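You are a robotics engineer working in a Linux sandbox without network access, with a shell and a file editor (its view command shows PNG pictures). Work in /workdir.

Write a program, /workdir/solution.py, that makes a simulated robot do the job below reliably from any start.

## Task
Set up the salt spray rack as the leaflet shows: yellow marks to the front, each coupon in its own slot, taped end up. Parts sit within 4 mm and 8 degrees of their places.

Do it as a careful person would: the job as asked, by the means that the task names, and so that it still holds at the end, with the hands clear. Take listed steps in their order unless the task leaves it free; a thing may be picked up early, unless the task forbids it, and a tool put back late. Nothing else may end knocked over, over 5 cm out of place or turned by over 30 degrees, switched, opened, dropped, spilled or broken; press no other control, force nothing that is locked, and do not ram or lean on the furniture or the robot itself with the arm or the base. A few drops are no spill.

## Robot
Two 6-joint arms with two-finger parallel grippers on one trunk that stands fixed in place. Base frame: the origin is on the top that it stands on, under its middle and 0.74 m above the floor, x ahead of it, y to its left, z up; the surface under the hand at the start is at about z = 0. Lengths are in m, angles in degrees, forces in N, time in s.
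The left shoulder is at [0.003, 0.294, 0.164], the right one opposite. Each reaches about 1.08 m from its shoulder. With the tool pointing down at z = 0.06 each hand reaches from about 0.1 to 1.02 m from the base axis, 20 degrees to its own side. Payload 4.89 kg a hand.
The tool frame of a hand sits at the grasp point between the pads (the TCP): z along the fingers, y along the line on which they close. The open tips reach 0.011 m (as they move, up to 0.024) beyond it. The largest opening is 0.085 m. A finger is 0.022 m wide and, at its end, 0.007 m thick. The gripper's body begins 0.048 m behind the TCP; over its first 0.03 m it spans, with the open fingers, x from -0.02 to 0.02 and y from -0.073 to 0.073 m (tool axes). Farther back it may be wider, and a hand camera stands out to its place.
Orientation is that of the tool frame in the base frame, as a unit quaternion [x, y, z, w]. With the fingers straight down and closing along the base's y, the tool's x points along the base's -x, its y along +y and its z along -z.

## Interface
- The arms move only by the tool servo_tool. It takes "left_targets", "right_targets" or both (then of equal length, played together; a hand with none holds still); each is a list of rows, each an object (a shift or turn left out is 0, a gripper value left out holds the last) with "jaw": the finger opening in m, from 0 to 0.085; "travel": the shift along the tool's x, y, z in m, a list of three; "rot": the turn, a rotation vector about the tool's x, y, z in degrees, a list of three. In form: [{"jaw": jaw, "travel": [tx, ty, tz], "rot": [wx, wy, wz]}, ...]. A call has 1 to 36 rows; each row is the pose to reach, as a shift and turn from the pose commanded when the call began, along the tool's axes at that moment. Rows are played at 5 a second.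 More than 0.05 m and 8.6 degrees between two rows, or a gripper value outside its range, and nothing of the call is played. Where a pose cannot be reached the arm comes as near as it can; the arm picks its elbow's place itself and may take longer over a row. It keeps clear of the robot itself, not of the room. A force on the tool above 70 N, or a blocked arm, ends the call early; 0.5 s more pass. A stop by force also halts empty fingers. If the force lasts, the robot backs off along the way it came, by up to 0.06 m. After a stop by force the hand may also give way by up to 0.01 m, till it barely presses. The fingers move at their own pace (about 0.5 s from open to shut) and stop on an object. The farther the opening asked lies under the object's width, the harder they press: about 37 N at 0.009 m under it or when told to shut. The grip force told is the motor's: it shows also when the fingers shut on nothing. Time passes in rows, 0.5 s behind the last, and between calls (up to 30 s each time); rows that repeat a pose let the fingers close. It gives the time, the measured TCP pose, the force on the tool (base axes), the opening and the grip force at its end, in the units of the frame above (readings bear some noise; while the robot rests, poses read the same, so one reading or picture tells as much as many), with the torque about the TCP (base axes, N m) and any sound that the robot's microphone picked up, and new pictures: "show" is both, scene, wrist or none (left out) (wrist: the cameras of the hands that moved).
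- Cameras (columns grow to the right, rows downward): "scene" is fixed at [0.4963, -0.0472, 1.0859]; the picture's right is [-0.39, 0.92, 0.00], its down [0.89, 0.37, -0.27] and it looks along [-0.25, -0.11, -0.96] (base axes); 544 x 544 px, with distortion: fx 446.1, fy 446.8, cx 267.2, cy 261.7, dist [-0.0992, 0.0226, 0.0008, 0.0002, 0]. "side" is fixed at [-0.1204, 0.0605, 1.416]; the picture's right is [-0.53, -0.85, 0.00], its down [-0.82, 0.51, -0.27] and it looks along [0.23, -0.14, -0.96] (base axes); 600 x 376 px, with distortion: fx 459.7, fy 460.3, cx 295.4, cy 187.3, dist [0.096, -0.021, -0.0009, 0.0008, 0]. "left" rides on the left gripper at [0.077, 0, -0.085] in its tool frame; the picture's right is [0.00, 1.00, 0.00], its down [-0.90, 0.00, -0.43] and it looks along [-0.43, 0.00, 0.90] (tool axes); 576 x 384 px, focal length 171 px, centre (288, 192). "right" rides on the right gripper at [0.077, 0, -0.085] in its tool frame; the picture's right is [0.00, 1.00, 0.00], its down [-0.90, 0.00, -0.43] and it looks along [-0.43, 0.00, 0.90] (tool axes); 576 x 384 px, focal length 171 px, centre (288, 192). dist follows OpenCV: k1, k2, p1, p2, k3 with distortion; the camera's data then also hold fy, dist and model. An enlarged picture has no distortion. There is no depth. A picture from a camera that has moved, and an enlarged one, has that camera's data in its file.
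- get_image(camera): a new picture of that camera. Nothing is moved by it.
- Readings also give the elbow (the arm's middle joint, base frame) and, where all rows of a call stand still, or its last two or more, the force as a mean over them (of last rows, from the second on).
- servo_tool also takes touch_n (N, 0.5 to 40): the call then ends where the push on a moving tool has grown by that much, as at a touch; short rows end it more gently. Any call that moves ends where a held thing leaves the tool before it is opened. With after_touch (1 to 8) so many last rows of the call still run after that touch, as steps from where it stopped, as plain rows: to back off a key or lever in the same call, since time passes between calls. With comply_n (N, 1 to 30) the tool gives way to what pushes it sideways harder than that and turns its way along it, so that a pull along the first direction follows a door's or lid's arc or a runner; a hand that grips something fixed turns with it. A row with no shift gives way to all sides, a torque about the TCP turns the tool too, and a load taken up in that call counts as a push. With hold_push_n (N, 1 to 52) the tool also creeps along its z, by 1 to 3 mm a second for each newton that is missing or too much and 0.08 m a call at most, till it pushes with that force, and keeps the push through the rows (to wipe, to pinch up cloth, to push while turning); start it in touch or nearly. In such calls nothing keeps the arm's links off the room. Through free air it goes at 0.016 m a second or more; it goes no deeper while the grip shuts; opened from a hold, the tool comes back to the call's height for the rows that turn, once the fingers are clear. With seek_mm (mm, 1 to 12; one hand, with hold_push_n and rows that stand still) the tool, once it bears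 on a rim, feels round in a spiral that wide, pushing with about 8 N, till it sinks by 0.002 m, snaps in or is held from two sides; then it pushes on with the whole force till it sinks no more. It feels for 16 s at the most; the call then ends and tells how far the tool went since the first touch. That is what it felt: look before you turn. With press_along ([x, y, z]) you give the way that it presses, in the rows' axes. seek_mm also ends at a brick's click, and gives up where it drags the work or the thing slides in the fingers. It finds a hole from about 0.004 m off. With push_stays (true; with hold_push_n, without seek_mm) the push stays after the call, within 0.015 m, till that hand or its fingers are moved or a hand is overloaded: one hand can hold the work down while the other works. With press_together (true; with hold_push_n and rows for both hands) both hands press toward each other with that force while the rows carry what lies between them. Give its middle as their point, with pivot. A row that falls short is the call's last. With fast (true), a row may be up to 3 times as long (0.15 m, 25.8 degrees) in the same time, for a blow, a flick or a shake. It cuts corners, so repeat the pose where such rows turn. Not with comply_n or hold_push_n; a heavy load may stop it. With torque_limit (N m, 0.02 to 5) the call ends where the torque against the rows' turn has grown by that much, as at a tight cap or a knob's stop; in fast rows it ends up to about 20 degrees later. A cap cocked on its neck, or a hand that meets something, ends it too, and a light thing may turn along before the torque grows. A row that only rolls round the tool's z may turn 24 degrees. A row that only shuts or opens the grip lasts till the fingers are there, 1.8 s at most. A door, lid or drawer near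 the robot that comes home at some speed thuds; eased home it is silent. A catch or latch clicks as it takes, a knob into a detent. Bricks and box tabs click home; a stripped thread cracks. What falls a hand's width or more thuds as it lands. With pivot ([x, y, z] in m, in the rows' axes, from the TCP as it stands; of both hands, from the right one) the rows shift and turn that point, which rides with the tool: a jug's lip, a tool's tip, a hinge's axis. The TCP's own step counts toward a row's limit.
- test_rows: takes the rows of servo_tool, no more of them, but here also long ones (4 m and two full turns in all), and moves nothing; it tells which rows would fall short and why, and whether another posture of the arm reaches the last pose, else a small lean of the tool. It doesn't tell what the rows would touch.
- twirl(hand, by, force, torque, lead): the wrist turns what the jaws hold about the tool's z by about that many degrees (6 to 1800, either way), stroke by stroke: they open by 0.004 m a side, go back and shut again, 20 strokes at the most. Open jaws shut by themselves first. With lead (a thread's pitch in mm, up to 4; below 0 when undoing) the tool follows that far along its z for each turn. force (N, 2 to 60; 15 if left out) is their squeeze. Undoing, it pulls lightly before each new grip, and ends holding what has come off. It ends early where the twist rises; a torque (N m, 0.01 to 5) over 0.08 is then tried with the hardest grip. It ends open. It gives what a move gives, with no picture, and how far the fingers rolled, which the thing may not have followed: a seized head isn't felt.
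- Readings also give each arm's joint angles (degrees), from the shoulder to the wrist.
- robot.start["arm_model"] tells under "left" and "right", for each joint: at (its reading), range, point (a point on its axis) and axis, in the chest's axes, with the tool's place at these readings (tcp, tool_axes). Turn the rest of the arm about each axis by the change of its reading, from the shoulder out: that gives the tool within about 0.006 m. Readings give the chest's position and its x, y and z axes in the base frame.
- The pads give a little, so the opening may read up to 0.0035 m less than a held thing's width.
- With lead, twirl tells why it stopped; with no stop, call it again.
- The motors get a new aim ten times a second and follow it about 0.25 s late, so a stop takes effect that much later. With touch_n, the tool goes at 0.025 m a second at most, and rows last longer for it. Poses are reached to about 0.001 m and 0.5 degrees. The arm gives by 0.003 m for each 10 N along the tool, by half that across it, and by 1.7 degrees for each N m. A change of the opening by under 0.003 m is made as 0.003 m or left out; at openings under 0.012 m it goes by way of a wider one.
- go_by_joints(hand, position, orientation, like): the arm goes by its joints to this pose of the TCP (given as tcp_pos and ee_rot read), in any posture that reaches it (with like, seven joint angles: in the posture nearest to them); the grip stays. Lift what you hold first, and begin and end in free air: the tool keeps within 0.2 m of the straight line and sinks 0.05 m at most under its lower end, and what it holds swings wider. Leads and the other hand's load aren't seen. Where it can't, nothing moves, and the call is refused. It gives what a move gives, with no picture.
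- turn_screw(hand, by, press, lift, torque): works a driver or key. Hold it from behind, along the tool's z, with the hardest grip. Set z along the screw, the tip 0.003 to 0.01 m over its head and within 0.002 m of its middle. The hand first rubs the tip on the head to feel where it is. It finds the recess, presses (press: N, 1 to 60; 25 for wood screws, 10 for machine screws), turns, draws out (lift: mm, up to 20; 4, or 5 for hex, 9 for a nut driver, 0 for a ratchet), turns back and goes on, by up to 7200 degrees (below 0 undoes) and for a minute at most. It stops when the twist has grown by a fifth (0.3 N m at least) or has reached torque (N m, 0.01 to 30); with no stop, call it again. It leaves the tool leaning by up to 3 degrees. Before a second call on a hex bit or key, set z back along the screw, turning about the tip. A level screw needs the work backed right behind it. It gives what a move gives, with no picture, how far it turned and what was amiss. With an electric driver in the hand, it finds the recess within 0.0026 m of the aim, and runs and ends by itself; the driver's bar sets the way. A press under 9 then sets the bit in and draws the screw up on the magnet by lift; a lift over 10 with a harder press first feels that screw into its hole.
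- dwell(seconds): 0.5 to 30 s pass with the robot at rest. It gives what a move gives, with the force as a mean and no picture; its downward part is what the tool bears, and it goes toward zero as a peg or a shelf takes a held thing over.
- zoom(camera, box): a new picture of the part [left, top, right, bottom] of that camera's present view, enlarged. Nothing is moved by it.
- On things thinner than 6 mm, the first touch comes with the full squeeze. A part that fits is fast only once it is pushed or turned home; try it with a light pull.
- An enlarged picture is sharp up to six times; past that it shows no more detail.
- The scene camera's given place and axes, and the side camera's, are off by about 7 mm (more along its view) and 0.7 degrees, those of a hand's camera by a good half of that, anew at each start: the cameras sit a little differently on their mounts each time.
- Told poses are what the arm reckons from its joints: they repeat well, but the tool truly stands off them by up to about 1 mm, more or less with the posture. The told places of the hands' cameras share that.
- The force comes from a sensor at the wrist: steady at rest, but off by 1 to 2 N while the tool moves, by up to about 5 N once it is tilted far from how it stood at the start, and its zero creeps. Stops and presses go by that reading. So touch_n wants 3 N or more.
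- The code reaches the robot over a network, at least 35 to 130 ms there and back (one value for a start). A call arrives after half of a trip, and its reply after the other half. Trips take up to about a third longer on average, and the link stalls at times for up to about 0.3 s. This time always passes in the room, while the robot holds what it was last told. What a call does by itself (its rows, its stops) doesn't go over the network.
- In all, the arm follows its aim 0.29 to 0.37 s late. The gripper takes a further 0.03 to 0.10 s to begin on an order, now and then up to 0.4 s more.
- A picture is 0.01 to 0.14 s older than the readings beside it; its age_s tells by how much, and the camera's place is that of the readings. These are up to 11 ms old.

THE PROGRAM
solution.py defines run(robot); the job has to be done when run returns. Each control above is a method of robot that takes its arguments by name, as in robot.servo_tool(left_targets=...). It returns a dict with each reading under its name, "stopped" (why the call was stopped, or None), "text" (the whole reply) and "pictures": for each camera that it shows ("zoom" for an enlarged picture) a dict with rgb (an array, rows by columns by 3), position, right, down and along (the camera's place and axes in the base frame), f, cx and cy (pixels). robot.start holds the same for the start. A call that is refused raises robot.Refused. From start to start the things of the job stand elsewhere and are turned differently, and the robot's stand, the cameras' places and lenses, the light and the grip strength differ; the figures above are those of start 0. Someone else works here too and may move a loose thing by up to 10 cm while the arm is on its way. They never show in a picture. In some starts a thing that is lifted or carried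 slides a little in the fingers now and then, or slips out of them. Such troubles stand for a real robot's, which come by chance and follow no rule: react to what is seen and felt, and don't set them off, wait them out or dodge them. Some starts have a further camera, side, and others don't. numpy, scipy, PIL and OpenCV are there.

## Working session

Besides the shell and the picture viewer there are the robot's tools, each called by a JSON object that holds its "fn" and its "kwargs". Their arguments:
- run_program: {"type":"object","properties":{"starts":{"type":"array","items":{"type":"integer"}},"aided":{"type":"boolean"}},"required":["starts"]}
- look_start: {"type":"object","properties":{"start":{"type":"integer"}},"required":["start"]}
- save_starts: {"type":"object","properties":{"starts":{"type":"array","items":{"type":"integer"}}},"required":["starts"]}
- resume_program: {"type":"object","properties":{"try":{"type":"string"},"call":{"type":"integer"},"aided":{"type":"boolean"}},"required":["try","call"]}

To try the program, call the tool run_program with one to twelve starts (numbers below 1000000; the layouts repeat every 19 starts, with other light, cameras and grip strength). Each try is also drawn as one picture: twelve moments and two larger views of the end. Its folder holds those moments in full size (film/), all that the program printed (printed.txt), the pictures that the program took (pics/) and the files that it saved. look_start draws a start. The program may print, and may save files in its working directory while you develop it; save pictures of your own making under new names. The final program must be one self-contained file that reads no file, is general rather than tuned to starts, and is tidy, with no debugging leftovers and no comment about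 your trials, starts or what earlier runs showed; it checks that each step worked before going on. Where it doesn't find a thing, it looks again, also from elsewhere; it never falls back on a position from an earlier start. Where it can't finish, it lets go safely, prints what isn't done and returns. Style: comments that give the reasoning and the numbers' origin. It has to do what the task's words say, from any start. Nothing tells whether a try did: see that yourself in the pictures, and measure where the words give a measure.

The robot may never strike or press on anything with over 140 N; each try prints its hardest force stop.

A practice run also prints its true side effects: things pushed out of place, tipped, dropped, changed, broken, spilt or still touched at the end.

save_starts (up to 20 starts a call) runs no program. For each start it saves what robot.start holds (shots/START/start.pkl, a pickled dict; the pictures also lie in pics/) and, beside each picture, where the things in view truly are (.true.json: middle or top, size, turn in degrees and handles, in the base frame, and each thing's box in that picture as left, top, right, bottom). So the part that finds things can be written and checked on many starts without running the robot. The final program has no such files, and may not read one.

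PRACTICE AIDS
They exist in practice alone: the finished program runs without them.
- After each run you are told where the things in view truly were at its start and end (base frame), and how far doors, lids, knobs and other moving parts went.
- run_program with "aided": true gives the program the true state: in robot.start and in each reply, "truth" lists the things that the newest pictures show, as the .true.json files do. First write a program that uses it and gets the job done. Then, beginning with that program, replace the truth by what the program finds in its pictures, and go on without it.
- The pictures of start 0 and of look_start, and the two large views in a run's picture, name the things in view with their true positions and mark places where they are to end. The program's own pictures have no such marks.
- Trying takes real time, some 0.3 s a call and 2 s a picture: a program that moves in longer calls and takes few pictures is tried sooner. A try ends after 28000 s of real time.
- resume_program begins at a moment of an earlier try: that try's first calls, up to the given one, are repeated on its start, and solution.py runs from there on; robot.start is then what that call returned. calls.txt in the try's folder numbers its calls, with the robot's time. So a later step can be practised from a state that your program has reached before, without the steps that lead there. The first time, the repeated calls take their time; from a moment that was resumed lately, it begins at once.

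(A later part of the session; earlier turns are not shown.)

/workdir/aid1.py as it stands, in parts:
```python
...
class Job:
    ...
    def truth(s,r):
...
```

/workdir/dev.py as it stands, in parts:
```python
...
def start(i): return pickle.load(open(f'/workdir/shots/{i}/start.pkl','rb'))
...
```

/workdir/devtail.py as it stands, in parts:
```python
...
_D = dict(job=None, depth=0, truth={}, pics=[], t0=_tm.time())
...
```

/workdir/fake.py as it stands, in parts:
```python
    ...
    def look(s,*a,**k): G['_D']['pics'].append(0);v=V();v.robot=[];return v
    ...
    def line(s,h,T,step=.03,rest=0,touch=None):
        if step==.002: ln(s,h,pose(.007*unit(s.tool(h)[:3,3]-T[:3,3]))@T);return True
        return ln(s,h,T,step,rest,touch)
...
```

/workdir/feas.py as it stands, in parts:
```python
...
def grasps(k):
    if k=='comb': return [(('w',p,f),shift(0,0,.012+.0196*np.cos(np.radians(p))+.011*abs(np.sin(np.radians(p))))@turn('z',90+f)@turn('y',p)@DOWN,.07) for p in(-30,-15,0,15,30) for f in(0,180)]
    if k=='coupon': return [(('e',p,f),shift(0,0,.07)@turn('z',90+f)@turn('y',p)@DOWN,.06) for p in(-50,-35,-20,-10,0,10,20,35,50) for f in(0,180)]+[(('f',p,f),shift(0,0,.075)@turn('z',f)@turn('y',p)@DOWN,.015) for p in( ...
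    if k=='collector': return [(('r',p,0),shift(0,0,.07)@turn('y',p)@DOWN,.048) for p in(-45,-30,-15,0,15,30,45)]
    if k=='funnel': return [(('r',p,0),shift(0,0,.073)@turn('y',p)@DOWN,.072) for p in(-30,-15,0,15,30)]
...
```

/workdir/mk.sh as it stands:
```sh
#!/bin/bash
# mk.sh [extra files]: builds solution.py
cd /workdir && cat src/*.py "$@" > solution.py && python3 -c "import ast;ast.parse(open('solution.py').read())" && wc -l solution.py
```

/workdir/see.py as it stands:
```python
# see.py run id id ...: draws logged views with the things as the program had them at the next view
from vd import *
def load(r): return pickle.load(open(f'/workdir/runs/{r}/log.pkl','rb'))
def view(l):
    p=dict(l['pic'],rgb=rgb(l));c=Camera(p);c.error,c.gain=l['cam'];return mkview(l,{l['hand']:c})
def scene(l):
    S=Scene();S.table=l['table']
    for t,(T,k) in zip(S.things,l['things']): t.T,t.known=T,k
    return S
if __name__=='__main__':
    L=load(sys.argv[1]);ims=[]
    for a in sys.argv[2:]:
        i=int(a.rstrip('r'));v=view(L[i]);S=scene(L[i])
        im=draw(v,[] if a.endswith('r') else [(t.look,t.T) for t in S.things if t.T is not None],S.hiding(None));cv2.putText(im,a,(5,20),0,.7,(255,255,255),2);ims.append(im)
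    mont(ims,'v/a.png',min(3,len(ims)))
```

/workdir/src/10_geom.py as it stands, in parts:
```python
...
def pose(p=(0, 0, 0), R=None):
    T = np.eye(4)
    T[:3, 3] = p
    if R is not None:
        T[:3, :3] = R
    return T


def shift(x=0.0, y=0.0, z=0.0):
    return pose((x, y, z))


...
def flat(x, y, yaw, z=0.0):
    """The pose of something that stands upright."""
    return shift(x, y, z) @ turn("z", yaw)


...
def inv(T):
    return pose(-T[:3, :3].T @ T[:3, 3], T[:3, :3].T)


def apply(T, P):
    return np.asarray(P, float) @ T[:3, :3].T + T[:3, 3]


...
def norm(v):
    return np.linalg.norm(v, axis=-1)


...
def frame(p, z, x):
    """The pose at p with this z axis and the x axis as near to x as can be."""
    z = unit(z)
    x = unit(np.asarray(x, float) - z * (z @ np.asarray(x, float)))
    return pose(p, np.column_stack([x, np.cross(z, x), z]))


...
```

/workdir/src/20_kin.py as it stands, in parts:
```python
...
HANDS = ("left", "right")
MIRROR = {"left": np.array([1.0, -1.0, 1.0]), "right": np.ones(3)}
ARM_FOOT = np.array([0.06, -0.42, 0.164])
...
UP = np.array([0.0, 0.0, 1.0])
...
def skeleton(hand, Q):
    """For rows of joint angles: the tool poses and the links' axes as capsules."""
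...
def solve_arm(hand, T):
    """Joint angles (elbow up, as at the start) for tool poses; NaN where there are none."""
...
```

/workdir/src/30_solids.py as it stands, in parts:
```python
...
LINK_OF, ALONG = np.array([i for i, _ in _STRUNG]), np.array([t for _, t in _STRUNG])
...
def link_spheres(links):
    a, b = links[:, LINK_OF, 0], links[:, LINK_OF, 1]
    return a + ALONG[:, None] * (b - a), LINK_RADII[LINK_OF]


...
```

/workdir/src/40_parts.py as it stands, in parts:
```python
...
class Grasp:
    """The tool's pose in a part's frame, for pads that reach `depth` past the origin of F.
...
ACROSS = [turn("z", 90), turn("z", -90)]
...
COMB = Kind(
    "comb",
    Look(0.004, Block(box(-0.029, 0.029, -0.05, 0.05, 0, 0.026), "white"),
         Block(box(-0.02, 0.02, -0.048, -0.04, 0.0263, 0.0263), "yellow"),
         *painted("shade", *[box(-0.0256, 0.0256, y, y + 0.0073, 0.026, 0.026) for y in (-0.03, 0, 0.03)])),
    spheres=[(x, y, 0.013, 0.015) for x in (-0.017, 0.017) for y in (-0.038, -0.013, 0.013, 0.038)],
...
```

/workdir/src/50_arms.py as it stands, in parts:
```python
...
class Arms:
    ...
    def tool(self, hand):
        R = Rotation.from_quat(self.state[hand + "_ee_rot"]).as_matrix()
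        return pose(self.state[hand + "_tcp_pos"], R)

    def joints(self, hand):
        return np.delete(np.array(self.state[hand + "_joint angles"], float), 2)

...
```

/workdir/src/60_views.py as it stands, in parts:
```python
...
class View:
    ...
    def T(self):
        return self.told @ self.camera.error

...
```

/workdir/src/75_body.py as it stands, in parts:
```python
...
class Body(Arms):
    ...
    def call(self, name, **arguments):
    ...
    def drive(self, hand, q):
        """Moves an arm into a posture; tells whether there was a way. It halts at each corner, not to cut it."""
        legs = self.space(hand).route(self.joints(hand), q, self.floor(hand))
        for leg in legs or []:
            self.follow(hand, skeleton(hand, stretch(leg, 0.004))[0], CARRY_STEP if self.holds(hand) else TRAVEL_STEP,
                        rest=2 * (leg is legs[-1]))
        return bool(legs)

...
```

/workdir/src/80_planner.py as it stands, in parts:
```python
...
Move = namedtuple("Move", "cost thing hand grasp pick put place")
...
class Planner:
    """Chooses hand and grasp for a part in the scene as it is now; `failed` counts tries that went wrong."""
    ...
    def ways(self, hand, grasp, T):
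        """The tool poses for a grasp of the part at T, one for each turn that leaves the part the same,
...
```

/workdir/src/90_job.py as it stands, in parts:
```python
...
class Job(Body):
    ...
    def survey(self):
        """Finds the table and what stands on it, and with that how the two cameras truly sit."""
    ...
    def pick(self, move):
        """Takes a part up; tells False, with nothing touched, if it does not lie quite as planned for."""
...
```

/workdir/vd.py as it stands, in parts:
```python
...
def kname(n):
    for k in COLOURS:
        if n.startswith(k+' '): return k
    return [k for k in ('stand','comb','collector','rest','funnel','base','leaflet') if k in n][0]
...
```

{"fn": "run_program", "kwargs": {"starts": [0,12,8,17], "aided": true}}

```text
start 0: the program ran to its end; ended at 801 s after 491 calls; force stops 0; side effects: none; picture: runs/008_start0/film.png
truly, at the start (base frame, m): salt rack base middle [0.234, -0.136, 0.017], turned -88.0 degrees; brass test coupon middle [0.189, 0.184, 0.042], turned -54.0 degrees; black test coupon middle [0.086, 0.21, 0.042], turned -54.0 degrees; red test coupon middle [0.237, 0.118, 0.042], turned -54.0 degrees; green test coupon middle [0.182, 0.078, 0.042], turned -54.0 degrees; nickel test coupon middle [0.141, 0.25, 0.042], turned -54.0 degrees; purple test coupon middle [0.134, 0.144, 0.042], turned -54.0 degrees; slotted comb middle [0.26, -0.638, 0.013], turned -72.0 degrees; fog collector middle [0.502, -0.52, 0.038], turned -63.0 degrees; fog funnel middle [0.383, -0.165, 0.036], turned 0.0 degrees; slotted comb middle [0.001, -0.135, 0.013], turned -27.0 degrees; fog collector middle [0.24, -0.415, 0.038], turned 141.0 degrees; fog funnel middle [0.114,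 -0.297, 0.036], turned -5.0 degrees; leaflet middle [0.567, -0.088, 0.133], turned -90.0 degrees; funnel rest middle [0.36, -0.41, 0.017], turned -90.0 degrees
truly, at the end (base frame, m): salt rack base middle [0.234, -0.136, 0.017], turned -88.0 degrees; brass test coupon middle [0.213, -0.092, 0.058], turned -88.0 degrees; black test coupon middle [0.243, -0.092, 0.058], turned -88.0 degrees; red test coupon middle [0.273, -0.09, 0.058], turned -88.0 degrees; green test coupon middle [0.216, -0.182, 0.058], turned -88.0 degrees; nickel test coupon middle [0.246, -0.18, 0.058], turned -88.0 degrees; purple test coupon middle [0.276, -0.179, 0.058], turned -88.0 degrees; slotted comb middle [0.235, -0.18, 0.031], turned -88.0 degrees; fog collector middle [0.239, -0.261, 0.056], turned -28.0 degrees; fog funnel middle [0.239, -0.26, 0.103], turned -15.0 degrees; slotted comb middle [0.233, -0.092, 0.031], turned -88.0 degrees; fog collector middle [0.23, -0.011, 0.056], turned 63.0 degrees; fog funnel middle [0.229, -0.011, 0.103], turned -101.0 degrees; coupon stand middle [0.161, 0.164, 0.01], turned -54.0 degrees
Trouble: the collector has slipped out.
The rack is set up.

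start 12: the program ran to its end; ended at 682 s after 437 calls; force stops 0; side effects: none; picture: runs/008_start12/film.png
truly, at the start (base frame, m): salt rack base middle [0.254, 0.025, 0.017], turned -89.0 degrees; brass test coupon middle [0.349, 0.354, 0.042], turned -77.0 degrees; black test coupon middle [0.264, 0.419, 0.042], turned -77.0 degrees; red test coupon middle [0.367, 0.274, 0.042], turned -77.0 degrees; green test coupon middle [0.301, 0.259, 0.042], turned -77.0 degrees; nickel test coupon middle [0.331, 0.434, 0.042], turned -77.0 degrees; purple test coupon middle [0.283, 0.339, 0.042], turned -77.0 degrees; slotted comb middle [0.253, -0.208, 0.013], turned 172.0 degrees; fog collector middle [0.137, -0.292, 0.038], turned -56.0 degrees; fog funnel middle [0.44, 0.051, 0.036], turned -42.0 degrees; slotted comb middle [0.43, -0.083, 0.013], turned -22.0 degrees; fog collector middle [0.27, -0.422, 0.038], turned -171.0 degrees; fog funnel middle [0.437, -0.383, 0.036], turned 124.0 degrees; leaflet middle [0.628, -0.001, 0.133], turned -89.0 degrees; funnel rest middle [0.41, -0.26, 0.017], turned -90.0 degrees
truly, at the end (base frame, m): salt rack base middle [0.254, 0.025, 0.017], turned -89.0 degrees; brass test coupon middle [0.234, 0.069, 0.058], turned -89.0 degrees; black test coupon middle [0.264, 0.07, 0.058], turned -89.0 degrees; red test coupon middle [0.294, 0.07, 0.058], turned -89.0 degrees; green test coupon middle [0.235, -0.019, 0.058], turned -89.0 degrees; nickel test coupon middle [0.265, -0.019, 0.058], turned -89.0 degrees; purple test coupon middle [0.295, -0.019, 0.058], turned -89.0 degrees; slotted comb middle [0.253, 0.069, 0.031], turned -89.0 degrees; fog collector middle [0.252, 0.15,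 0.056], turned 110.0 degrees; fog funnel middle [0.257, -0.1, 0.103], turned -72.0 degrees; slotted comb middle [0.255, -0.019, 0.031], turned -89.0 degrees; fog collector middle [0.257, -0.1, 0.056], turned -168.0 degrees; fog funnel middle [0.251, 0.15, 0.103], turned -161.0 degrees; funnel rest middle [0.41, -0.26, 0.017], turned -90.0 degrees
The rack is set up.

start 8: the program ran to its end; ended at 874 s after 501 calls; force stops 0; side effects: none; picture: runs/008_start8/film.png
truly, at the start (base frame, m): salt rack base middle [0.208, 0.186, 0.017], turned -16.0 degrees; brass test coupon middle [0.295, 0.442, 0.042], turned -93.0 degrees; black test coupon middle [0.232, 0.528, 0.042], turned -93.0 degrees; red test coupon middle [0.29, 0.36, 0.042], turned -93.0 degrees; green test coupon middle [0.222, 0.364, 0.042], turned -93.0 degrees; nickel test coupon middle [0.3, 0.524, 0.042], turned -93.0 degrees; purple test coupon middle [0.227, 0.446, 0.042], turned -93.0 degrees; slotted comb middle [0.209, -0.037, 0.013], turned 173.0 degrees; fog collector middle [0.317, -0.043, 0.038], turned 5.0 degrees; fog funnel middle [0.057, -0.192, 0.036], turned -138.0 degrees; slotted comb middle [0.526, -0.153, 0.013], turned -39.0 degrees; fog collector middle [0.468, 0.147, 0.038], turned 110.0 degrees; fog funnel middle [0.399, -0.058, 0.036], turned 164.0 degrees; leaflet middle [0.613, 0.15, 0.133], turned -87.0 degrees; funnel rest middle [0.41, -0.16, 0.017], turned -90.0 degrees; coupon stand middle [0.261, 0.444, 0.01], turned -93.0 degrees
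truly, at the end (base frame, m): salt rack base middle [0.208, 0.186, 0.017], turned -16.0 degrees; brass test coupon middle [0.159, 0.179, 0.058], turned -16.0 degrees; black test coupon middle [0.167, 0.208, 0.058], turned 164.0 degrees; red test coupon middle [0.176, 0.237, 0.058], turned -16.0 degrees; green test coupon middle [0.244, 0.155, 0.058], turned 164.0 degrees; nickel test coupon middle [0.253, 0.184, 0.058], turned 164.0 degrees; purple test coupon middle [0.261, 0.212, 0.058], turned 164.0 degrees; slotted comb middle [0.25, 0.174, 0.031], turned -16.0 degrees; fog collector middle [0.088, 0.22, 0.056], turned 65.0 degrees; fog funnel middle [0.088, 0.22, 0.103], turned -61.0 degrees; slotted comb middle [0.165, 0.198, 0.031], turned -16.0 degrees; fog collector middle [0.328, 0.151, 0.056], turned 126.0 degrees; fog funnel middle [0.328, 0.151, 0.103], turned 179.0 degrees
The rack is set up.

start 17: the program ran to its end; ended at 1411 s after 700 calls; force stops 0; side effects: none; picture: runs/008_start17/film.png
truly, at the start (base frame, m): salt rack base middle [0.171, 0.245, 0.017], turned 5.0 degrees; brass test coupon middle [0.426, 0.477, 0.042], turned -114.0 degrees; black test coupon middle [0.398, 0.579, 0.042], turned -114.0 degrees; red test coupon middle [0.393, 0.402, 0.042], turned -114.0 degrees; green test coupon middle [0.331, 0.429, 0.042], turned -114.0 degrees; nickel test coupon middle [0.46, 0.551, 0.042], turned -114.0 degrees; purple test coupon middle [0.364, 0.504, 0.042], turned -114.0 degrees; slotted comb middle [0.287, -0.24, 0.013], turned -101.0 degrees; fog collector middle [0.259, -0.01, 0.038], turned -143.0 degrees; fog funnel middle [0.137, 0.074, 0.036], turned -53.0 degrees; slotted comb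 middle [0.019, -0.116, 0.013], turned 135.0 degrees; fog collector middle [0.272, -0.114, 0.038], turned 41.0 degrees; fog funnel middle [0.315, 0.074, 0.036], turned 10.0 degrees; coupon stand middle [0.395, 0.49, 0.01], turned -114.0 degrees; leaflet middle [0.6, 0.037, 0.133], turned -88.0 degrees; funnel rest middle [0.41, -0.16, 0.017], turned -90.0 degrees
truly, at the end (base frame, m): salt rack base middle [0.171, 0.245, 0.017], turned 5.0 degrees; brass test coupon middle [0.428, 0.476, 0.042], turned -114.0 degrees; black test coupon middle [0.366, 0.504, 0.042], turned -114.0 degrees; red test coupon middle [0.168, 0.285, 0.065], turned 93.0 degrees; green test coupon middle [0.332, 0.429, 0.042], turned -114.0 degrees; nickel test coupon middle [0.399, 0.402, 0.022], turned -115.0 degrees; purple test coupon middle [0.216, 0.289, 0.061], turned 177.0 degrees; slotted comb middle [0.211, 0.247, 0.037], turned -3.0 degrees; fog collector middle [0.259, -0.01, 0.038], turned -143.0 degrees; fog funnel middle [0.137, 0.074, 0.036], turned -53.0 degrees; slotted comb middle [0.128, 0.284, 0.038], turned -87.0 degrees; fog collector middle [0.272, -0.114, 0.038], turned 41.0 degrees; fog funnel middle [0.315, 0.074, 0.036], turned 10.0 degrees
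Trouble: stopped in row 13 (left hand): the arm was blocked (upper arm on something outside); the commanded pose is now the measured one.
Trouble: the nickel does not go in.
Trouble: the rack is not as it was.
Trouble: there is no comb that can be taken.
Trouble: there is no comb that can be taken.
Trouble: there is no comb that can be taken.
Traceback (most recent call last):
  File "solution.py", line 1621, in inspect
    if scene.find(thing, views, square(X, 0.04), self.hints(thing), True):
       ~~~~~~~~~~^^^^^^^^^^^^^^^^^^^^^^^^^^^^^^^^^^^^^^^^^^^^^^^^^^^^^^^^
  File "solution.py", line 1899, in g
    try: r = f(self, *a, **k)
             ~^^^^^^^^^^^^^^^
  File "solution.py", line 1220, in find
    for T in candidates(thing.look, clues, area, upright, self.rng):
             ~~~~~~~~~~^^^^^^^^^^^^^^^^^^^^^^^^^^^^^^^^^^^^^^^^^^^^
  File "solution.py", line 1101, in candidates
    gain = sum(c.gain(tried, 200) for c in clues).reshape(-1, 24)
           ^^^^^^^^^^^^^^^^^^^^^^^^^^^^^^^^^^^^^^^^^^^^^^
AttributeError: 'int' object has no attribute 'reshape'
```

View /workdir/runs/008_start17/film.png

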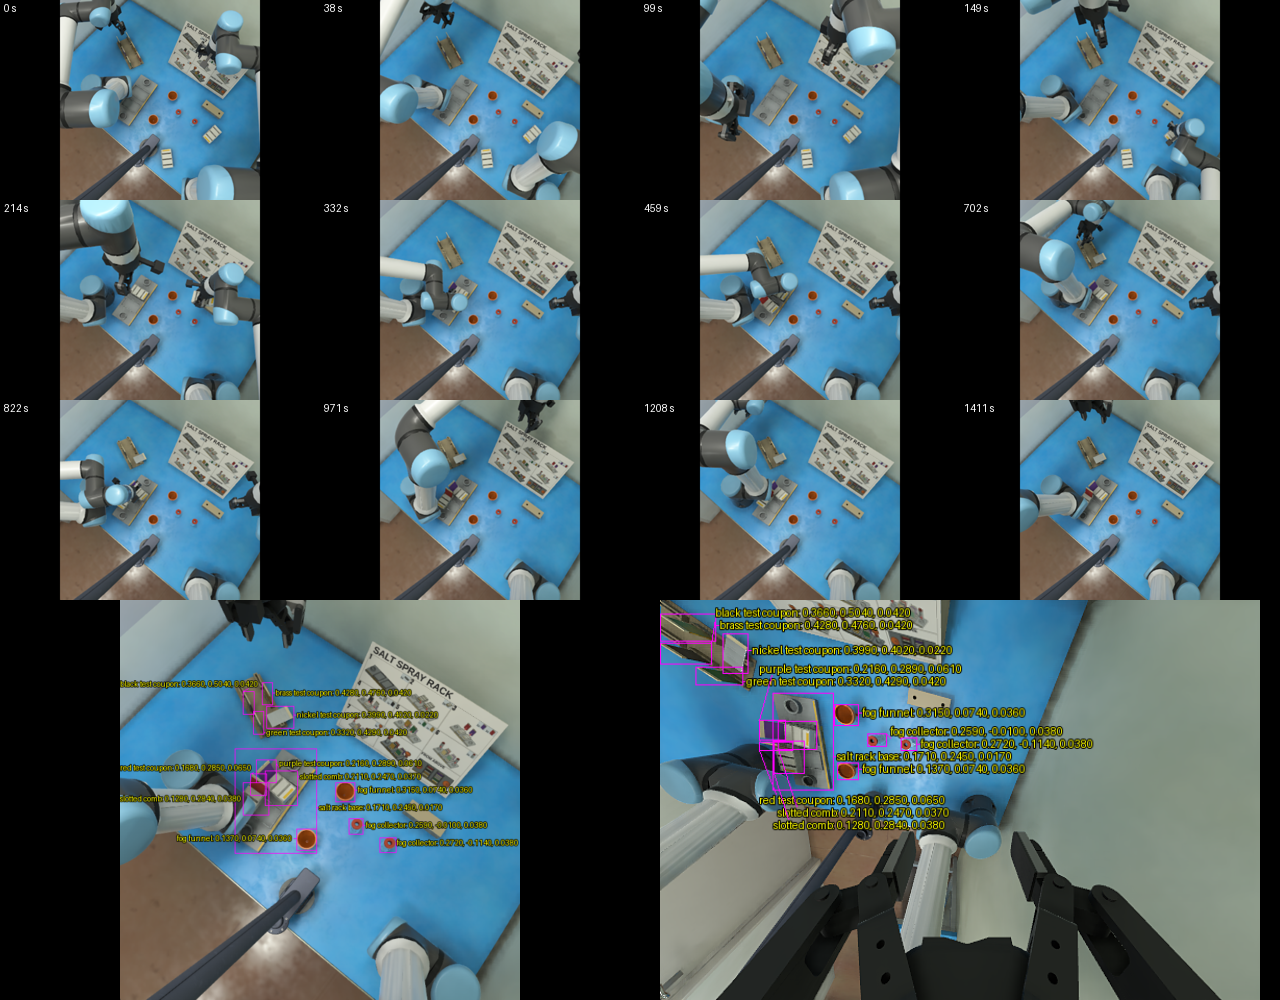

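```bash
cd /workdir && sed -n '17,135p' runs/008_start17/log.txt | grep -v "refit -> .* ok\|held" | cut -c1-170
```

```text
 116.9  survey -> table [-0.085, 0.75, -0.525, 0.825] left [-1.9 -5.2  8.5 -0.  -0.3 -0.4] right [-2.5 -3.5 -0.3  0.2  0.1 -0.2]
          leaflet True [579, 36, 132] tilt 0 yaw -88
          base True [171, 245, 17] tilt 0 yaw 5 ERR [0.3 0.4 0. ] true tilt 0 yaw 5
          stand True [395, 491, 10] tilt 0 yaw -114 ERR [ 0.2  1.1 -0.1] true tilt 0 yaw -114
          rest True [410, -159, 17] tilt 0 yaw 90
          comb True [287, -240, 13] tilt 0 yaw -101 ERR [-0.5  0.2  0.2] true tilt 0 yaw -101
          comb True [19, -115, 13] tilt 0 yaw 135 ERR [0.1 0.7 0.1] true tilt 0 yaw 135
          funnel True [315, 75, 36] tilt 0 yaw -1 ERR [-0.4  1.1  0. ] true tilt 0 yaw 10
          funnel True [136, 75, 36] tilt 0 yaw 2 ERR [-0.6  1.   0. ] true tilt 0 yaw -53
          collector True [272, -114, 37] tilt 0 yaw -1 ERR [-0.3  0.1 -0.8] true tilt 0 yaw 41
          collector True [258, -10, 37] tilt 0 yaw 4 ERR [-0.9  0.5 -0.8] true tilt 0 yaw -143
          red True [393, 402, 42] tilt 0 yaw -114 ERR [-0.2  0.1 -0.2] true tilt 0 yaw -114
          purple True [365, 505, 42] tilt 0 yaw -114 ERR [ 0.6  0.5 -0.1] true tilt 0 yaw -114
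          black True [398, 579, 42] tilt 0 yaw -114 ERR [0.2 0.3 0.2] true tilt 0 yaw -114
          nickel True [460, 552, 42] tilt 0 yaw -114 ERR [-0.1  0.7  0. ] true tilt 0 yaw -114
          brass True [426, 477, 42] tilt 0 yaw -114 ERR [ 0.4 -0.1 -0.2] true tilt 0 yaw -114
          green True [331, 430, 42] tilt 0 yaw -114 ERR [ 0.1  0.6 -0.3] true tilt 0 yaw -114 [26s]
 116.9  pick comb right cost 2.1 g0 w58 lean 0/0  call 59
 149.4  put comb  call 75
 170.5   insert True short by 6.5 call 88
 173.9   judge True [ 0.1 -0.2 -0.4] 0.1
 173.9  put -> filled 
 173.9  pick comb right cost 6.5 g61 w58 lean 30/30  call 91
 203.4  put comb  call 110
 236.8   insert True short by 6.1 call 125
 240.4   judge True [ 0.1  0.1 -0.3] 0.2
 240.4  put -> filled 
 240.4  pick purple left cost 2.0 g5 w50 lean 30/10  call 128
 266.8  put purple  call 144
 287.3   insert True short by 5.7 call 157
 290.7   judge True [ 0.3 -0.2 -0.2] 0.7
 290.7  put -> filled 
 290.7  pick red left cost 3.8 g14 w50 lean 50/30  call 160
 313.3  put red  call 177
 332.1   insert True short by 5.8 call 189
 335.1   judge True [-0.2 -0.5  0. ] 4.7
 335.1  put -> filled 
 335.1  pick nickel left cost 2.0 g5 w50 lean 30/10  call 192
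 340.8   STOP stopped in row 13 (left hand): the arm was blocked (upper arm on something outside); the commanded pose is now the measured one call 195
 340.8   TROUBLE stopped in row 13 (left hand): the arm was blocked (upper arm on something outside); the commanded pose is now the measured one
 340.8  recover call 195
 345.0  pick nickel left cost 2.4 g6 w50 lean 30/10  call 197
 369.7  put nickel  call 214
 390.4   insert True short by 25.6 call 227
 401.6   insert True short by 26.2 call 237
 412.8   insert True short by 27.3 call 247
 423.6   insert True short by 29.3 call 257
 434.6   insert True short by 28.7 call 267
 445.4   insert True short by 31.9 call 277
 456.3   insert True short by 28.5 call 287
 467.4   insert True short by 24.6 call 297
```

```bash
cd /workdir && ls runs/008_start17 runs/008_start17/film | head -40; sed -n '190,198p' runs/008_start17/calls.txt | cut -c1-400; grep -n "hardest\|N" runs/008_start17/printed.txt | head; export OMP_NUM_THREADS=1; python3 - <<'EOF'
from see import *
L=load('008_start17')
print([(i,l['call']) for i,l in enumerate(L) if 186<l['call']<232])
for i,l in enumerate(L):
    if 186<l['call']<222: print(i,l['q']['left'].round(1),[(np.round(np.array(x['centre'])*1e3).tolist(),x['tilt']) for x in l['truth'].get('red',[])])
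EOF
```

```text
runs/008_start17:
calls.txt
film
film.png
log.pkl
log.txt
pics
printed.txt
solution.py

runs/008_start17/film:
00_0s.png
01_38s.png
02_99s.png
03_149s.png
04_214s.png
05_332s.png
06_459s.png
07_702s.png
08_822s.png
09_971s.png
10_1208s.png
11_1411s.png
190 333.4 s servo_tool
191 335.1 s servo_tool
192 335.2 s zoom
193 336.8 s servo_tool
194 337.7 s servo_tool
195 340.8 s servo_tool
196 342.5 s servo_tool
197 345.0 s dwell
198 346.5 s servo_tool
[(53, 192), (54, 202), (55, 203), (56, 211), (57, 214), (58, 218), (59, 219), (60, 223), (61, 228)]
53 [ 49.4 -23.3 141.7  91.7 109.1 148.3] [([124.0, 281.0, 58.0], 23)]
54 [-21.4  14.1 107.8  99.9 110.9 -41.5] [([123.0, 300.0, 60.0], 54)]
55 [-21.4  14.1 107.8  99.9 110.9 -41.5] [([123.0, 300.0, 60.0], 54)]
56 [-23.8  16.1 115.1 109.3 112.3 -43.6] [([123.0, 301.0, 60.0], 54)]
57 [-23.8  12.4 112.5 103.1 112.3 -43.7] [([123.0, 301.0, 60.0], 54)]
58 [ 17.1 -39.1 147.3 104.2 100.2 -67.6] [([123.0, 282.0, 62.0], 28)]
59 [ 17.1 -39.1 147.3 104.2 100.2 -67.6] [([123.0, 282.0, 62.0], 28)]
```

```bash
cd /workdir && export OMP_NUM_THREADS=1 && python3 - <<'EOF'
from vd import *
for i in range(19):
    tr=truth(i);o=[]
    for h in HANDS:
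        f=(ARM_FOOT*MIRROR[h])[:2]
        b=[t for t in tr if 'base' in t['name']][0];B=flat(*b['centre'][:2],b['yaw'])
        tops=apply(B,[(x+d,y+.0253,.093) for x in(-.044,.044) for d in(-.025,0,.025) for y in(-.03,0,.03)]);socks=apply(B,[(-.125,0,0),(.125,0,0)])
        loose=min((norm(np.array(t['centre'][:2])-f),kname(t['name'])) for t in tr if kname(t['name']) not in('base','stand','leaflet','rest'))
        o.append(f"{h[0]} coup {norm(tops[:,:2]-f).min()*1e3:.0f} sock {norm(socks[:,:2]-f).min()*1e3:.0f} loose {loose[0]*1e3:.0f} {loose[1][:4]}")
    print(i,*o,sep=' | ')
print([(j['range']) for j in start(0)['arm_model']['left']['joints']] if 'joints' in start(0)['arm_model']['left'] else start(0)['arm_model']['left'])
EOF
```

```text
0 | l coup 515 sock 463 loose 188 nick | r coup 275 sock 239 loose 134 funn
1 | l coup 233 sock 209 loose 228 gree | r coup 564 sock 630 loose 192 funn
2 | l coup 436 sock 405 loose 138 blac | r coup 429 sock 380 loose 157 comb
3 | l coup 360 sock 317 loose 179 purp | r coup 468 sock 424 loose 202 funn
4 | l coup 295 sock 264 loose 209 gree | r coup 551 sock 503 loose 256 funn
5 | l coup 397 sock 352 loose 175 purp | r coup 411 sock 365 loose 176 coll
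6 | l coup 408 sock 415 loose 171 blac | r coup 397 sock 389 loose 151 funn
7 | l coup 477 sock 468 loose 266 blac | r coup 359 sock 392 loose 192 funn
8 | l coup 189 sock 201 loose 169 purp | r coup 619 sock 631 loose 228 funn
9 | l coup 350 sock 295 loose 109 blac | r coup 360 sock 335 loose 126 coll
10 | l coup 370 sock 329 loose 244 gree | r coup 441 sock 393 loose 151 comb
11 | l coup 465 sock 418 loose 259 blac | r coup 348 sock 307 loose 150 coll
12 | l coup 376 sock 331 loose 204 blac | r coup 421 sock 375 loose 149 coll
13 | l coup 317 sock 268 loose 207 gree | r coup 431 sock 381 loose 170 coll
14 | l coup 185 sock 245 loose 155 purp | r coup 597 sock 598 loose 247 funn
15 | l coup 354 sock 302 loose 200 blac | r coup 361 sock 306 loose 144 coll
16 | l coup 497 sock 453 loose 156 blac | r coup 430 sock 399 loose 124 coll
17 | l coup 131 sock 186 loose 271 gree | r coup 656 sock 654 loose 290 comb
18 | l coup 365 sock 330 loose 191 blac | r coup 499 sock 453 loose 206 coll
{'at': [24.28, 16.48, 0.0, 82.69, 99.08, 90.05, 24.19], 'range': [[-170.0, 170.0], [-95.0, 112.0], [0.0, 0.0], [2.0, 164.0], [-66.0, 273.0], [-170.0, 170.0], [-175.0, 175.0]], 'point': [[0.06, 0.42, 0.0], [0.0033, 0.2942, 0.0], [0.0033, 0.2942, 0.0], [0.167, 0.3641, 0.4076], [0.5198, 0.2049, 0.3452], [0.4675, 0.0892, 0.3452], [0.5586, 0.0482, 0.245]], 'axis': [[0.0, 0.0, -1.0], [0.4112, 0.9116, 0.0], [0.0, 0.0, 0.0], [0.4112, 0.9116, 0.0], [-0.4112, -0.9116, 0.0], [0.9116, -0.4112, -0.0015], [0.001, -0.0014, 1.0]], 'slides': [False, False, False, False, False, False, False], 'tcp': [0.5585, 0.0484, 0.103], 'tool_axes': [[-1.0, 0.0015, 0.001], [0.0015, 1.0, 0.0014], [-0.001, 0.0014, -1.0]]}
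```

```bash
cd /workdir && export OMP_NUM_THREADS=1 && cat > e3.py <<'EOF'

def run(robot):
    j = _D['job'] = Job(robot); _D['n'] = 0
    j.survey(); S = j.scene; h = 'right'
    g = Grasp(shift(0, 0.035, 0.013) @ ACROSS[0], 0.058, 50, 0.004)
    if g.T[1, 3] - g.T[1, 2] < g.T[1, 3]: g = Grasp(shift(0, 0.035, 0.013) @ ACROSS[0], 0.058, -50, 0.004)
    for t in S.things[4:6]:
        tools, Q, c = Planner(j, t, j.failed).ways(h, g, t.T)
        if len(tools) and j.pick(Move(0, t, h, g, tools[0], tools[0], None)): break
    else: print('no grasp'); return
    G = j.grip.T; foot = np.array([.06, .42, 0])
    def probe(q, way, pts):
        a = np.array([-np.sin(np.radians(q[0])), -np.cos(np.radians(q[0])), 0]); u = np.array([np.cos(np.radians(q[0])), -np.sin(np.radians(q[0])), 0])
        d = a if way == 'a' else -u
        def at(s, t, z): return frame(foot + s * a + t * u + (0, 0, z), UP, np.cross(d, UP)) @ shift(0, .05, -.026) @ G
        j.line(h, shift(z=max(0, .2 - j.tool(h)[2, 3])) @ j.tool(h))
        if not j.drive('left', np.array(q, float)): print('no left'); return
        far = pose(.07 * d) @ at(*pts[0], .07)
        if not j.drive(h, solve_arm(h, shift(z=.05) @ far)[0]): print('no right'); return
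        j.line(h, far, .015)
        for s, t in pts:
            try:
                j.line(h, at(s, t, .07), .01, rest=2)
                r = j.line(h, at(s, t, .125), .002, touch=3)
                C = j.tool(h) @ inv(G); print(q[:2], way, s, t, r, 'top', (apply(C, (0, -.05, .026)) * 1e3).round(1), np.round(j.state[h + '_contact_force'], 1))
            except Trouble as e: print(s, t, e)
            j.line(h, shift(z=.07 - apply(j.tool(h) @ inv(G), (0, -.05, .026))[2]) @ j.tool(h), .01, rest=2)
        j.line(h, far, .015)
    for a in (([-30, 0, 50, 50, 90, 0], 'a', [(s, 0) for s in (.23, .215, .2, .185, .17, .15, .13)]),
              ([-30, -35, 85, 50, 90, 0], 'a', [(s, 0) for s in (.2, .17, .14)]),
              ([-100, 0, 40, 40, 90, 0], 'u', [(.14, t) for t in (-.06, -.045, -.03, -.015, 0)])):
        try: probe(*a)
        except Trouble as e: print(e)
EOF
./mk.sh devtail.py e3.py
```

```text
2016 solution.py
```

{"fn": "run_program", "kwargs": {"starts": [7], "aided": true}}

```text
start 7: the program crashed; ended at 101 s after 53 calls; force stops 0; side effects: none; picture: runs/009_start7/film.png
truly, at the start (base frame, m): salt rack base middle [0.277, -0.037, 0.017], turned -179.0 degrees; brass test coupon middle [0.345, 0.202, 0.042], turned -52.0 degrees; black test coupon middle [0.241, 0.225, 0.042], turned -52.0 degrees; red test coupon middle [0.395, 0.137, 0.042], turned -52.0 degrees; green test coupon middle [0.341, 0.095, 0.042], turned -52.0 degrees; nickel test coupon middle [0.295, 0.267, 0.042], turned -52.0 degrees; purple test coupon middle [0.291, 0.16, 0.042], turned -52.0 degrees; slotted comb middle [0.299, -0.197, 0.013], turned -120.0 degrees; fog collector middle [0.288, -0.446, 0.038], turned 49.0 degrees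; fog funnel middle [0.304, -0.549, 0.036], turned 22.0 degrees; slotted comb middle [0.048, -0.169, 0.013], turned 177.0 degrees; fog collector middle [0.315, -0.32, 0.038], turned -87.0 degrees; fog funnel middle [0.22, -0.313, 0.036], turned 50.0 degrees; leaflet middle [0.597, -0.091, 0.133], turned -98.0 degrees; funnel rest middle [0.41, -0.36, 0.017], turned -90.0 degrees; coupon stand middle [0.318, 0.181, 0.01], turned -52.0 degrees
truly, at the end (base frame, m): salt rack base middle [0.277, -0.037, 0.017], turned -179.0 degrees; brass test coupon middle [0.345, 0.202, 0.042], turned -52.0 degrees; black test coupon middle [0.241, 0.225, 0.042], turned -52.0 degrees; red test coupon middle [0.395, 0.137, 0.042], turned -52.0 degrees; green test coupon middle [0.341, 0.095, 0.042], turned -52.0 degrees; nickel test coupon middle [0.295, 0.267, 0.042], turned -52.0 degrees; purple test coupon middle [0.291, 0.16, 0.042], turned -52.0 degrees; slotted comb middle [0.299, -0.197, 0.013], turned -120.0 degrees; fog collector middle [0.288, -0.446, 0.038], turned 49.0 degrees; fog funnel middle [0.304, -0.549, 0.036], turned 22.0 degrees; slotted comb middle [0.048, -0.169, 0.013], turned 177.0 degrees; fog collector middle [0.315, -0.32, 0.038], turned -87.0 degrees; fog funnel middle [0.22, -0.313, 0.036], turned 50.0 degrees; coupon stand middle [0.318, 0.181, 0.01], turned -52.0 degrees; leaflet middle [0.597, -0.091, 0.133], turned -98.0 degrees
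Traceback (most recent call last):
  File "solution.py", line 1992, in run
    if len(tools) and j.pick(Move(0, t, h, g, tools[0], tools[0], None)): break
                      ~~~~~~^^^^^^^^^^^^^^^^^^^^^^^^^^^^^^^^^^^^^^^^^^^^
  File "solution.py", line 1897, in g
    if before: _say(name, before(self, *a, **k)); _D['depth'] += 1
                          ~~~~~~^^^^^^^^^^^^^^^
  File "solution.py", line 1939, in <lambda>
    _wrap(Job, 'pick', lambda s, m: f"{m.thing.name} {m.hand} cost {m.cost:.1f} g{m.thing.kind.grasps.index(m.grasp)} w{m.grasp.width * 1e3:.0f} lean {angle(m.pick[:3, 2], -UP):.0f}/{angle(m.put[:3, 2], -UP):.0f} {'' if m.place in s.places else 'DETOUR'} call {_D['n']}", lambda s, r, m: '' if r else 'REPLAN')
                                                                                  ~~~~~~~~~~~~~~~~~~~~~~~~~^^^^^^^^^
ValueError: <<run_path>.Grasp object at 0x7f0a391a1da0> is not in list
```

```bash
cd /workdir && export OMP_NUM_THREADS=1 && python3 - <<'EOF'
s=open('e3.py').read()
s=s.replace("    for t in S.things[4:6]:","    COMB.grasps.append(g)\n    for t in S.things[4:6]:").replace("d = a if way == 'a' else -u","d = a if way == 'a' else u")
s=s.replace("[-30, 0, 50, 50, 90, 0]","[-14, 0, 50, 50, 90, 0]").replace("[-30, -35, 85, 50, 90, 0]","[-14, -35, 85, 50, 90, 0]").replace("[-100, 0, 40, 40, 90, 0]","[60, -40, 70, 30, 90, 0]").replace("(-.06, -.045, -.03, -.015, 0)","(.06, .045, .03, .015, 0)")
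open('e3.py','w').write(s)
EOF
./mk.sh devtail.py e3.py
```

```text
2017 solution.py
```

{"fn": "run_program", "kwargs": {"starts": [7], "aided": true}}

```text
start 7: the program ran to its end; ended at 263 s after 114 calls; force stops 0; side effects: sr comb0 is still touched; pressed on wall left with the arm or base; picture: runs/010_start7/film.png
truly, at the start (base frame, m): salt rack base middle [0.277, -0.037, 0.017], turned -179.0 degrees; brass test coupon middle [0.345, 0.202, 0.042], turned -52.0 degrees; black test coupon middle [0.241, 0.225, 0.042], turned -52.0 degrees; red test coupon middle [0.395, 0.137, 0.042], turned -52.0 degrees; green test coupon middle [0.341, 0.095, 0.042], turned -52.0 degrees; nickel test coupon middle [0.295, 0.267, 0.042], turned -52.0 degrees; purple test coupon middle [0.291, 0.16, 0.042], turned -52.0 degrees; slotted comb middle [0.299, -0.197, 0.013], turned -120.0 degrees; fog collector middle [0.288, -0.446, 0.038], turned 49.0 degrees; fog funnel middle [0.304, -0.549, 0.036], turned 22.0 degrees; slotted comb middle [0.048, -0.169, 0.013], turned 177.0 degrees; fog collector middle [0.315, -0.32, 0.038], turned -87.0 degrees; fog funnel middle [0.22, -0.313, 0.036], turned 50.0 degrees; leaflet middle [0.597, -0.091, 0.133], turned -98.0 degrees; funnel rest middle [0.41, -0.36, 0.017], turned -90.0 degrees; coupon stand middle [0.318, 0.181, 0.01], turned -52.0 degrees
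truly, at the end (base frame, m): salt rack base middle [0.277, -0.037, 0.017], turned -179.0 degrees; brass test coupon middle [0.345, 0.202, 0.042], turned -52.0 degrees; black test coupon middle [0.241, 0.225, 0.042], turned -52.0 degrees; red test coupon middle [0.395, 0.137, 0.042], turned -52.0 degrees; green test coupon middle [0.341, 0.095, 0.042], turned -52.0 degrees; nickel test coupon middle [0.295, 0.267, 0.042], turned -52.0 degrees; purple test coupon middle [0.291, 0.16, 0.042], turned -52.0 degrees; slotted comb middle [0.138, 0.109, 0.176], turned -166.0 degrees; fog collector middle [0.288, -0.446, 0.038], turned 49.0 degrees; fog funnel middle [0.304, -0.549, 0.036], turned 22.0 degrees; slotted comb middle [0.048, -0.169, 0.013], turned 177.0 degrees; fog collector middle [0.315, -0.32, 0.038], turned -87.0 degrees; fog funnel middle [0.22, -0.313, 0.036], turned 50.0 degrees; coupon stand middle [0.318, 0.181, 0.01], turned -52.0 degrees
[-14, 0] a 0.23 0 False top [115.5 196.9 125.4] [-2.6  1.8 -0.8]
[-14, 0] a 0.215 0 False top [112.  211.5 125.2] [-2.6  1.2  0. ]
[-14, 0] a 0.2 0 False top [108.5 226.2 124.1] [-3.3  1.6 -1.8]
[-14, 0] a 0.185 0 True top [103.9 240.7 110.6] [-2.8  1.2  0. ]
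[-14, 0] a 0.17 0 True top [101.  255.8 104.3] [-2.8  1.8 -1.1]
[-14, 0] a 0.15 0 True top [ 96.9 274.6  99.7] [-3.1  1.2 -0.7]
[-14, 0] a 0.13 0 True top [ 91.  293.6  95.7] [-2.9  1.9 -0.5]
[-14, -35] a 0.2 0 False top [108.4 226.4 124.2] [-3.2  1.2 -0.4]
[-14, -35] a 0.17 0 True top [101.4 254.7 117.1] [-3.2  1.4  0. ]
[-14, -35] a 0.14 0 True top [ 93.4 284.2 106.7] [-3.   1.3  0.1]
stopped in row 9 (left hand): the arm was blocked (forearm on something outside); the commanded pose is now the measured one
```

```bash
cd /workdir && grep -n "survey ->\|STOP\|NO ROUTE" runs/010_start7/log.txt | cut -c1-200; tail -5 runs/010_start7/calls.txt; ls runs/010_start7/film; python3 -c "
import pickle;T=pickle.load(open('tables.pkl','rb'));print(T[7])"
```

```text
18: 101.1  survey -> table [-0.09, 0.745, -0.725, 0.61] left [ 0.6 -1.8 -1.4  0.1  0.2 -0.2] right [-4.6  1.2  1.3 -0.  -0.4  0.2]
49: 263.0  STOP stopped in row 9 (left hand): the arm was blocked (forearm on something outside); the commanded pose is now the measured one call 114
110 255.3 s servo_tool
111 257.9 s servo_tool
112 259.7 s servo_tool
113 260.7 s servo_tool
114 263.0 s servo_tool
00_0s.png
01_20s.png
02_34s.png
03_63s.png
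04_82s.png
05_100s.png
06_121s.png
07_136s.png
08_169s.png
09_205s.png
10_234s.png
11_263s.png
[-0.05   0.745 -0.72   0.605]
```

View /workdir/runs/010_start7/film.png

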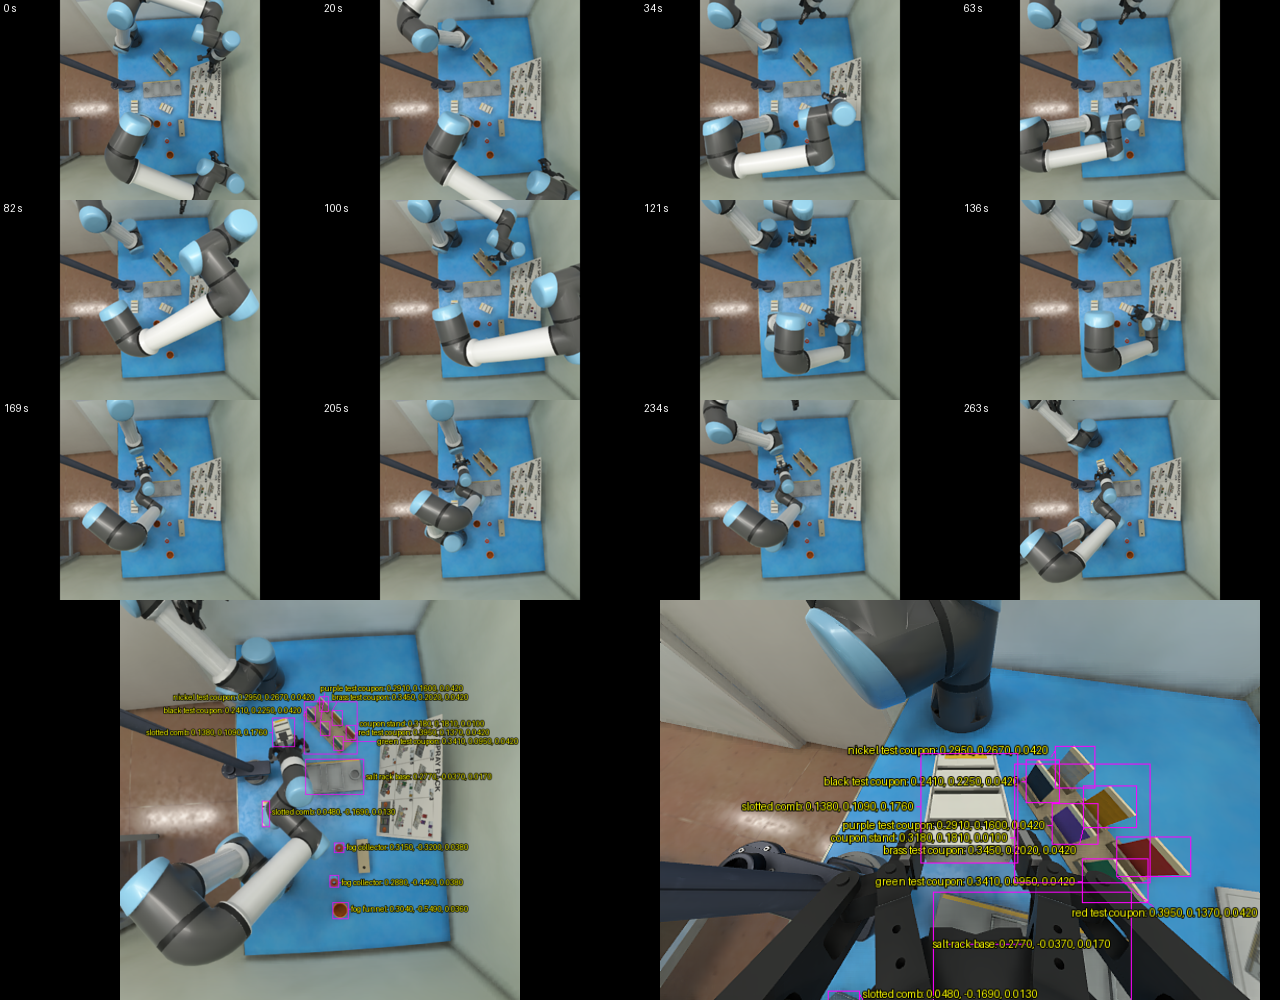

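```bash
cd /workdir && export OMP_NUM_THREADS=1 && cat > e4.py <<'EOF'

def run(robot):
    j = _D['job'] = Job(robot); _D['n'] = 0
    q = j.joints('left'); L, r = link_spheres(skeleton('left', q)[1]); y = L[0][:, 1] + r
    print(q, [(i, round(1e3 * y[LINK_OF == i].max())) for i in range(1, 8)])
    j.call('zoom', camera='right', box=[0, 0, 576, 384])
    print(_D['truth']['comb'], j.tool('right').round(3).tolist())
EOF
cat > e4b.py <<'EOF'

def run(robot):
    class R:
        Refused = robot.Refused; start = dict(robot.start, pictures=robot.zoom(camera='right', box=[0, 0, 576, 384]))
    s = robot.start; q = np.delete(np.array(s['left_joint angles']), 2); L, r = link_spheres(skeleton('left', q)[1]); y = L[0][:, 1] + r
    print(q, [(i, round(1e3 * y[LINK_OF == i].max())) for i in range(1, 8)])
    print([(t['centre'], t['tilt']) for t in R.start['pictures']['truth'] if 'comb' in t['name']], s['right_tcp_pos'])
EOF
./mk.sh e4b.py
```

```text
1879 solution.py
```

{"fn": "resume_program", "kwargs": {"try": "010_start7", "call": 114, "aided": true}}

```text
start 7: the program ran to its end; ended at 263 s after 1 calls; force stops 0; side effects: sr comb0 is still touched; pressed on wall left with the arm or base; picture: runs/011_start7/film.png
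truly, at the start (base frame, m): salt rack base middle [0.277, -0.037, 0.017], turned -179.0 degrees; brass test coupon middle [0.345, 0.202, 0.042], turned -52.0 degrees; black test coupon middle [0.241, 0.225, 0.042], turned -52.0 degrees; red test coupon middle [0.395, 0.137, 0.042], turned -52.0 degrees; green test coupon middle [0.341, 0.095, 0.042], turned -52.0 degrees; nickel test coupon middle [0.295, 0.267, 0.042], turned -52.0 degrees; purple test coupon middle [0.291, 0.16, 0.042], turned -52.0 degrees; slotted comb middle [0.299, -0.197, 0.013], turned -120.0 degrees; fog collector middle [0.288, -0.446, 0.038], turned 49.0 degrees; fog funnel middle [0.304, -0.549, 0.036], turned 22.0 degrees; slotted comb middle [0.048, -0.169, 0.013], turned 177.0 degrees; fog collector middle [0.315, -0.32, 0.038], turned -87.0 degrees; fog funnel middle [0.22, -0.313, 0.036], turned 50.0 degrees; leaflet middle [0.597, -0.091, 0.133], turned -98.0 degrees; funnel rest middle [0.41, -0.36, 0.017], turned -90.0 degrees; coupon stand middle [0.318, 0.181, 0.01], turned -52.0 degrees
truly, at the end (base frame, m): salt rack base middle [0.277, -0.037, 0.017], turned -179.0 degrees; brass test coupon middle [0.345, 0.202, 0.042], turned -52.0 degrees; black test coupon middle [0.241, 0.225, 0.042], turned -52.0 degrees; red test coupon middle [0.395, 0.137, 0.042], turned -52.0 degrees; green test coupon middle [0.341, 0.095, 0.042], turned -52.0 degrees; nickel test coupon middle [0.295, 0.267, 0.042], turned -52.0 degrees; purple test coupon middle [0.291, 0.16, 0.042], turned -52.0 degrees; slotted comb middle [0.138, 0.109, 0.176], turned -166.0 degrees; fog collector middle [0.288, -0.446, 0.038], turned 49.0 degrees; fog funnel middle [0.304, -0.549, 0.036], turned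 22.0 degrees; slotted comb middle [0.048, -0.169, 0.013], turned 177.0 degrees; fog collector middle [0.315, -0.32, 0.038], turned -87.0 degrees; fog funnel middle [0.22, -0.313, 0.036], turned 50.0 degrees; coupon stand middle [0.318, 0.181, 0.01], turned -52.0 degrees
[ 38.  -37.9  73.   35.3  90.5   0.9] [(1, 484), (2, 526), (3, 627), (4, 618), (5, 502), (6, 399), (7, 317)]
[([0.138, 0.109, 0.176], 19), ([0.048, -0.169, 0.013], 0)] [0.1486, 0.0641, 0.2001]
```

```bash
cd /workdir && export OMP_NUM_THREADS=1 && python3 - <<'EOF'
s=open('e3.py').read()
s=s.replace("C = j.tool(h) @ inv(G); print(q[:2], way, s, t, r, 'top', (apply(C, (0, -.05, .026)) * 1e3).round(1), np.round(j.state[h + '_contact_force'], 1))",
"""C = j.tool(h) @ inv(G); j.look(h); x = min(_D['truth']['comb'], key=lambda x: norm(x['centre'] - C[:3, 3])); e = np.radians(x['tilt']); sc = (x['centre'] - foot) @ a * 1e3
                print(q[:2], s, r, 'nominal', round(apply(C, (0, -.05, .026))[2] * 1e3, 1), 'tilt', x['tilt'], 'tip', round(sc - 50 * np.cos(e) - 13 * np.sin(e), 1), x['foot_top_z'], round(x['centre'][2] * 1e3 - 50 * np.sin(e) + 13 * np.cos(e), 1), np.round(j.state[h + '_contact_force'], 1))""").replace(".002, touch=3",".001, touch=3")
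a=s.index("    for a in (([-14, 0");b=s.index("        try: probe")
s=s[:a]+"    for a in (([-14, 0, 50, 50, 90, 0], 'a', [(s, 0) for s in (.135, .12, .15, .165)]), ([-14, -35, 85, 50, 90, 0], 'a', [(s, 0) for s in (.135, .12)])):\n"+s[b:]
open('e3.py','w').write(s)
EOF
./mk.sh devtail.py e3.py
```

```text
2016 solution.py
```

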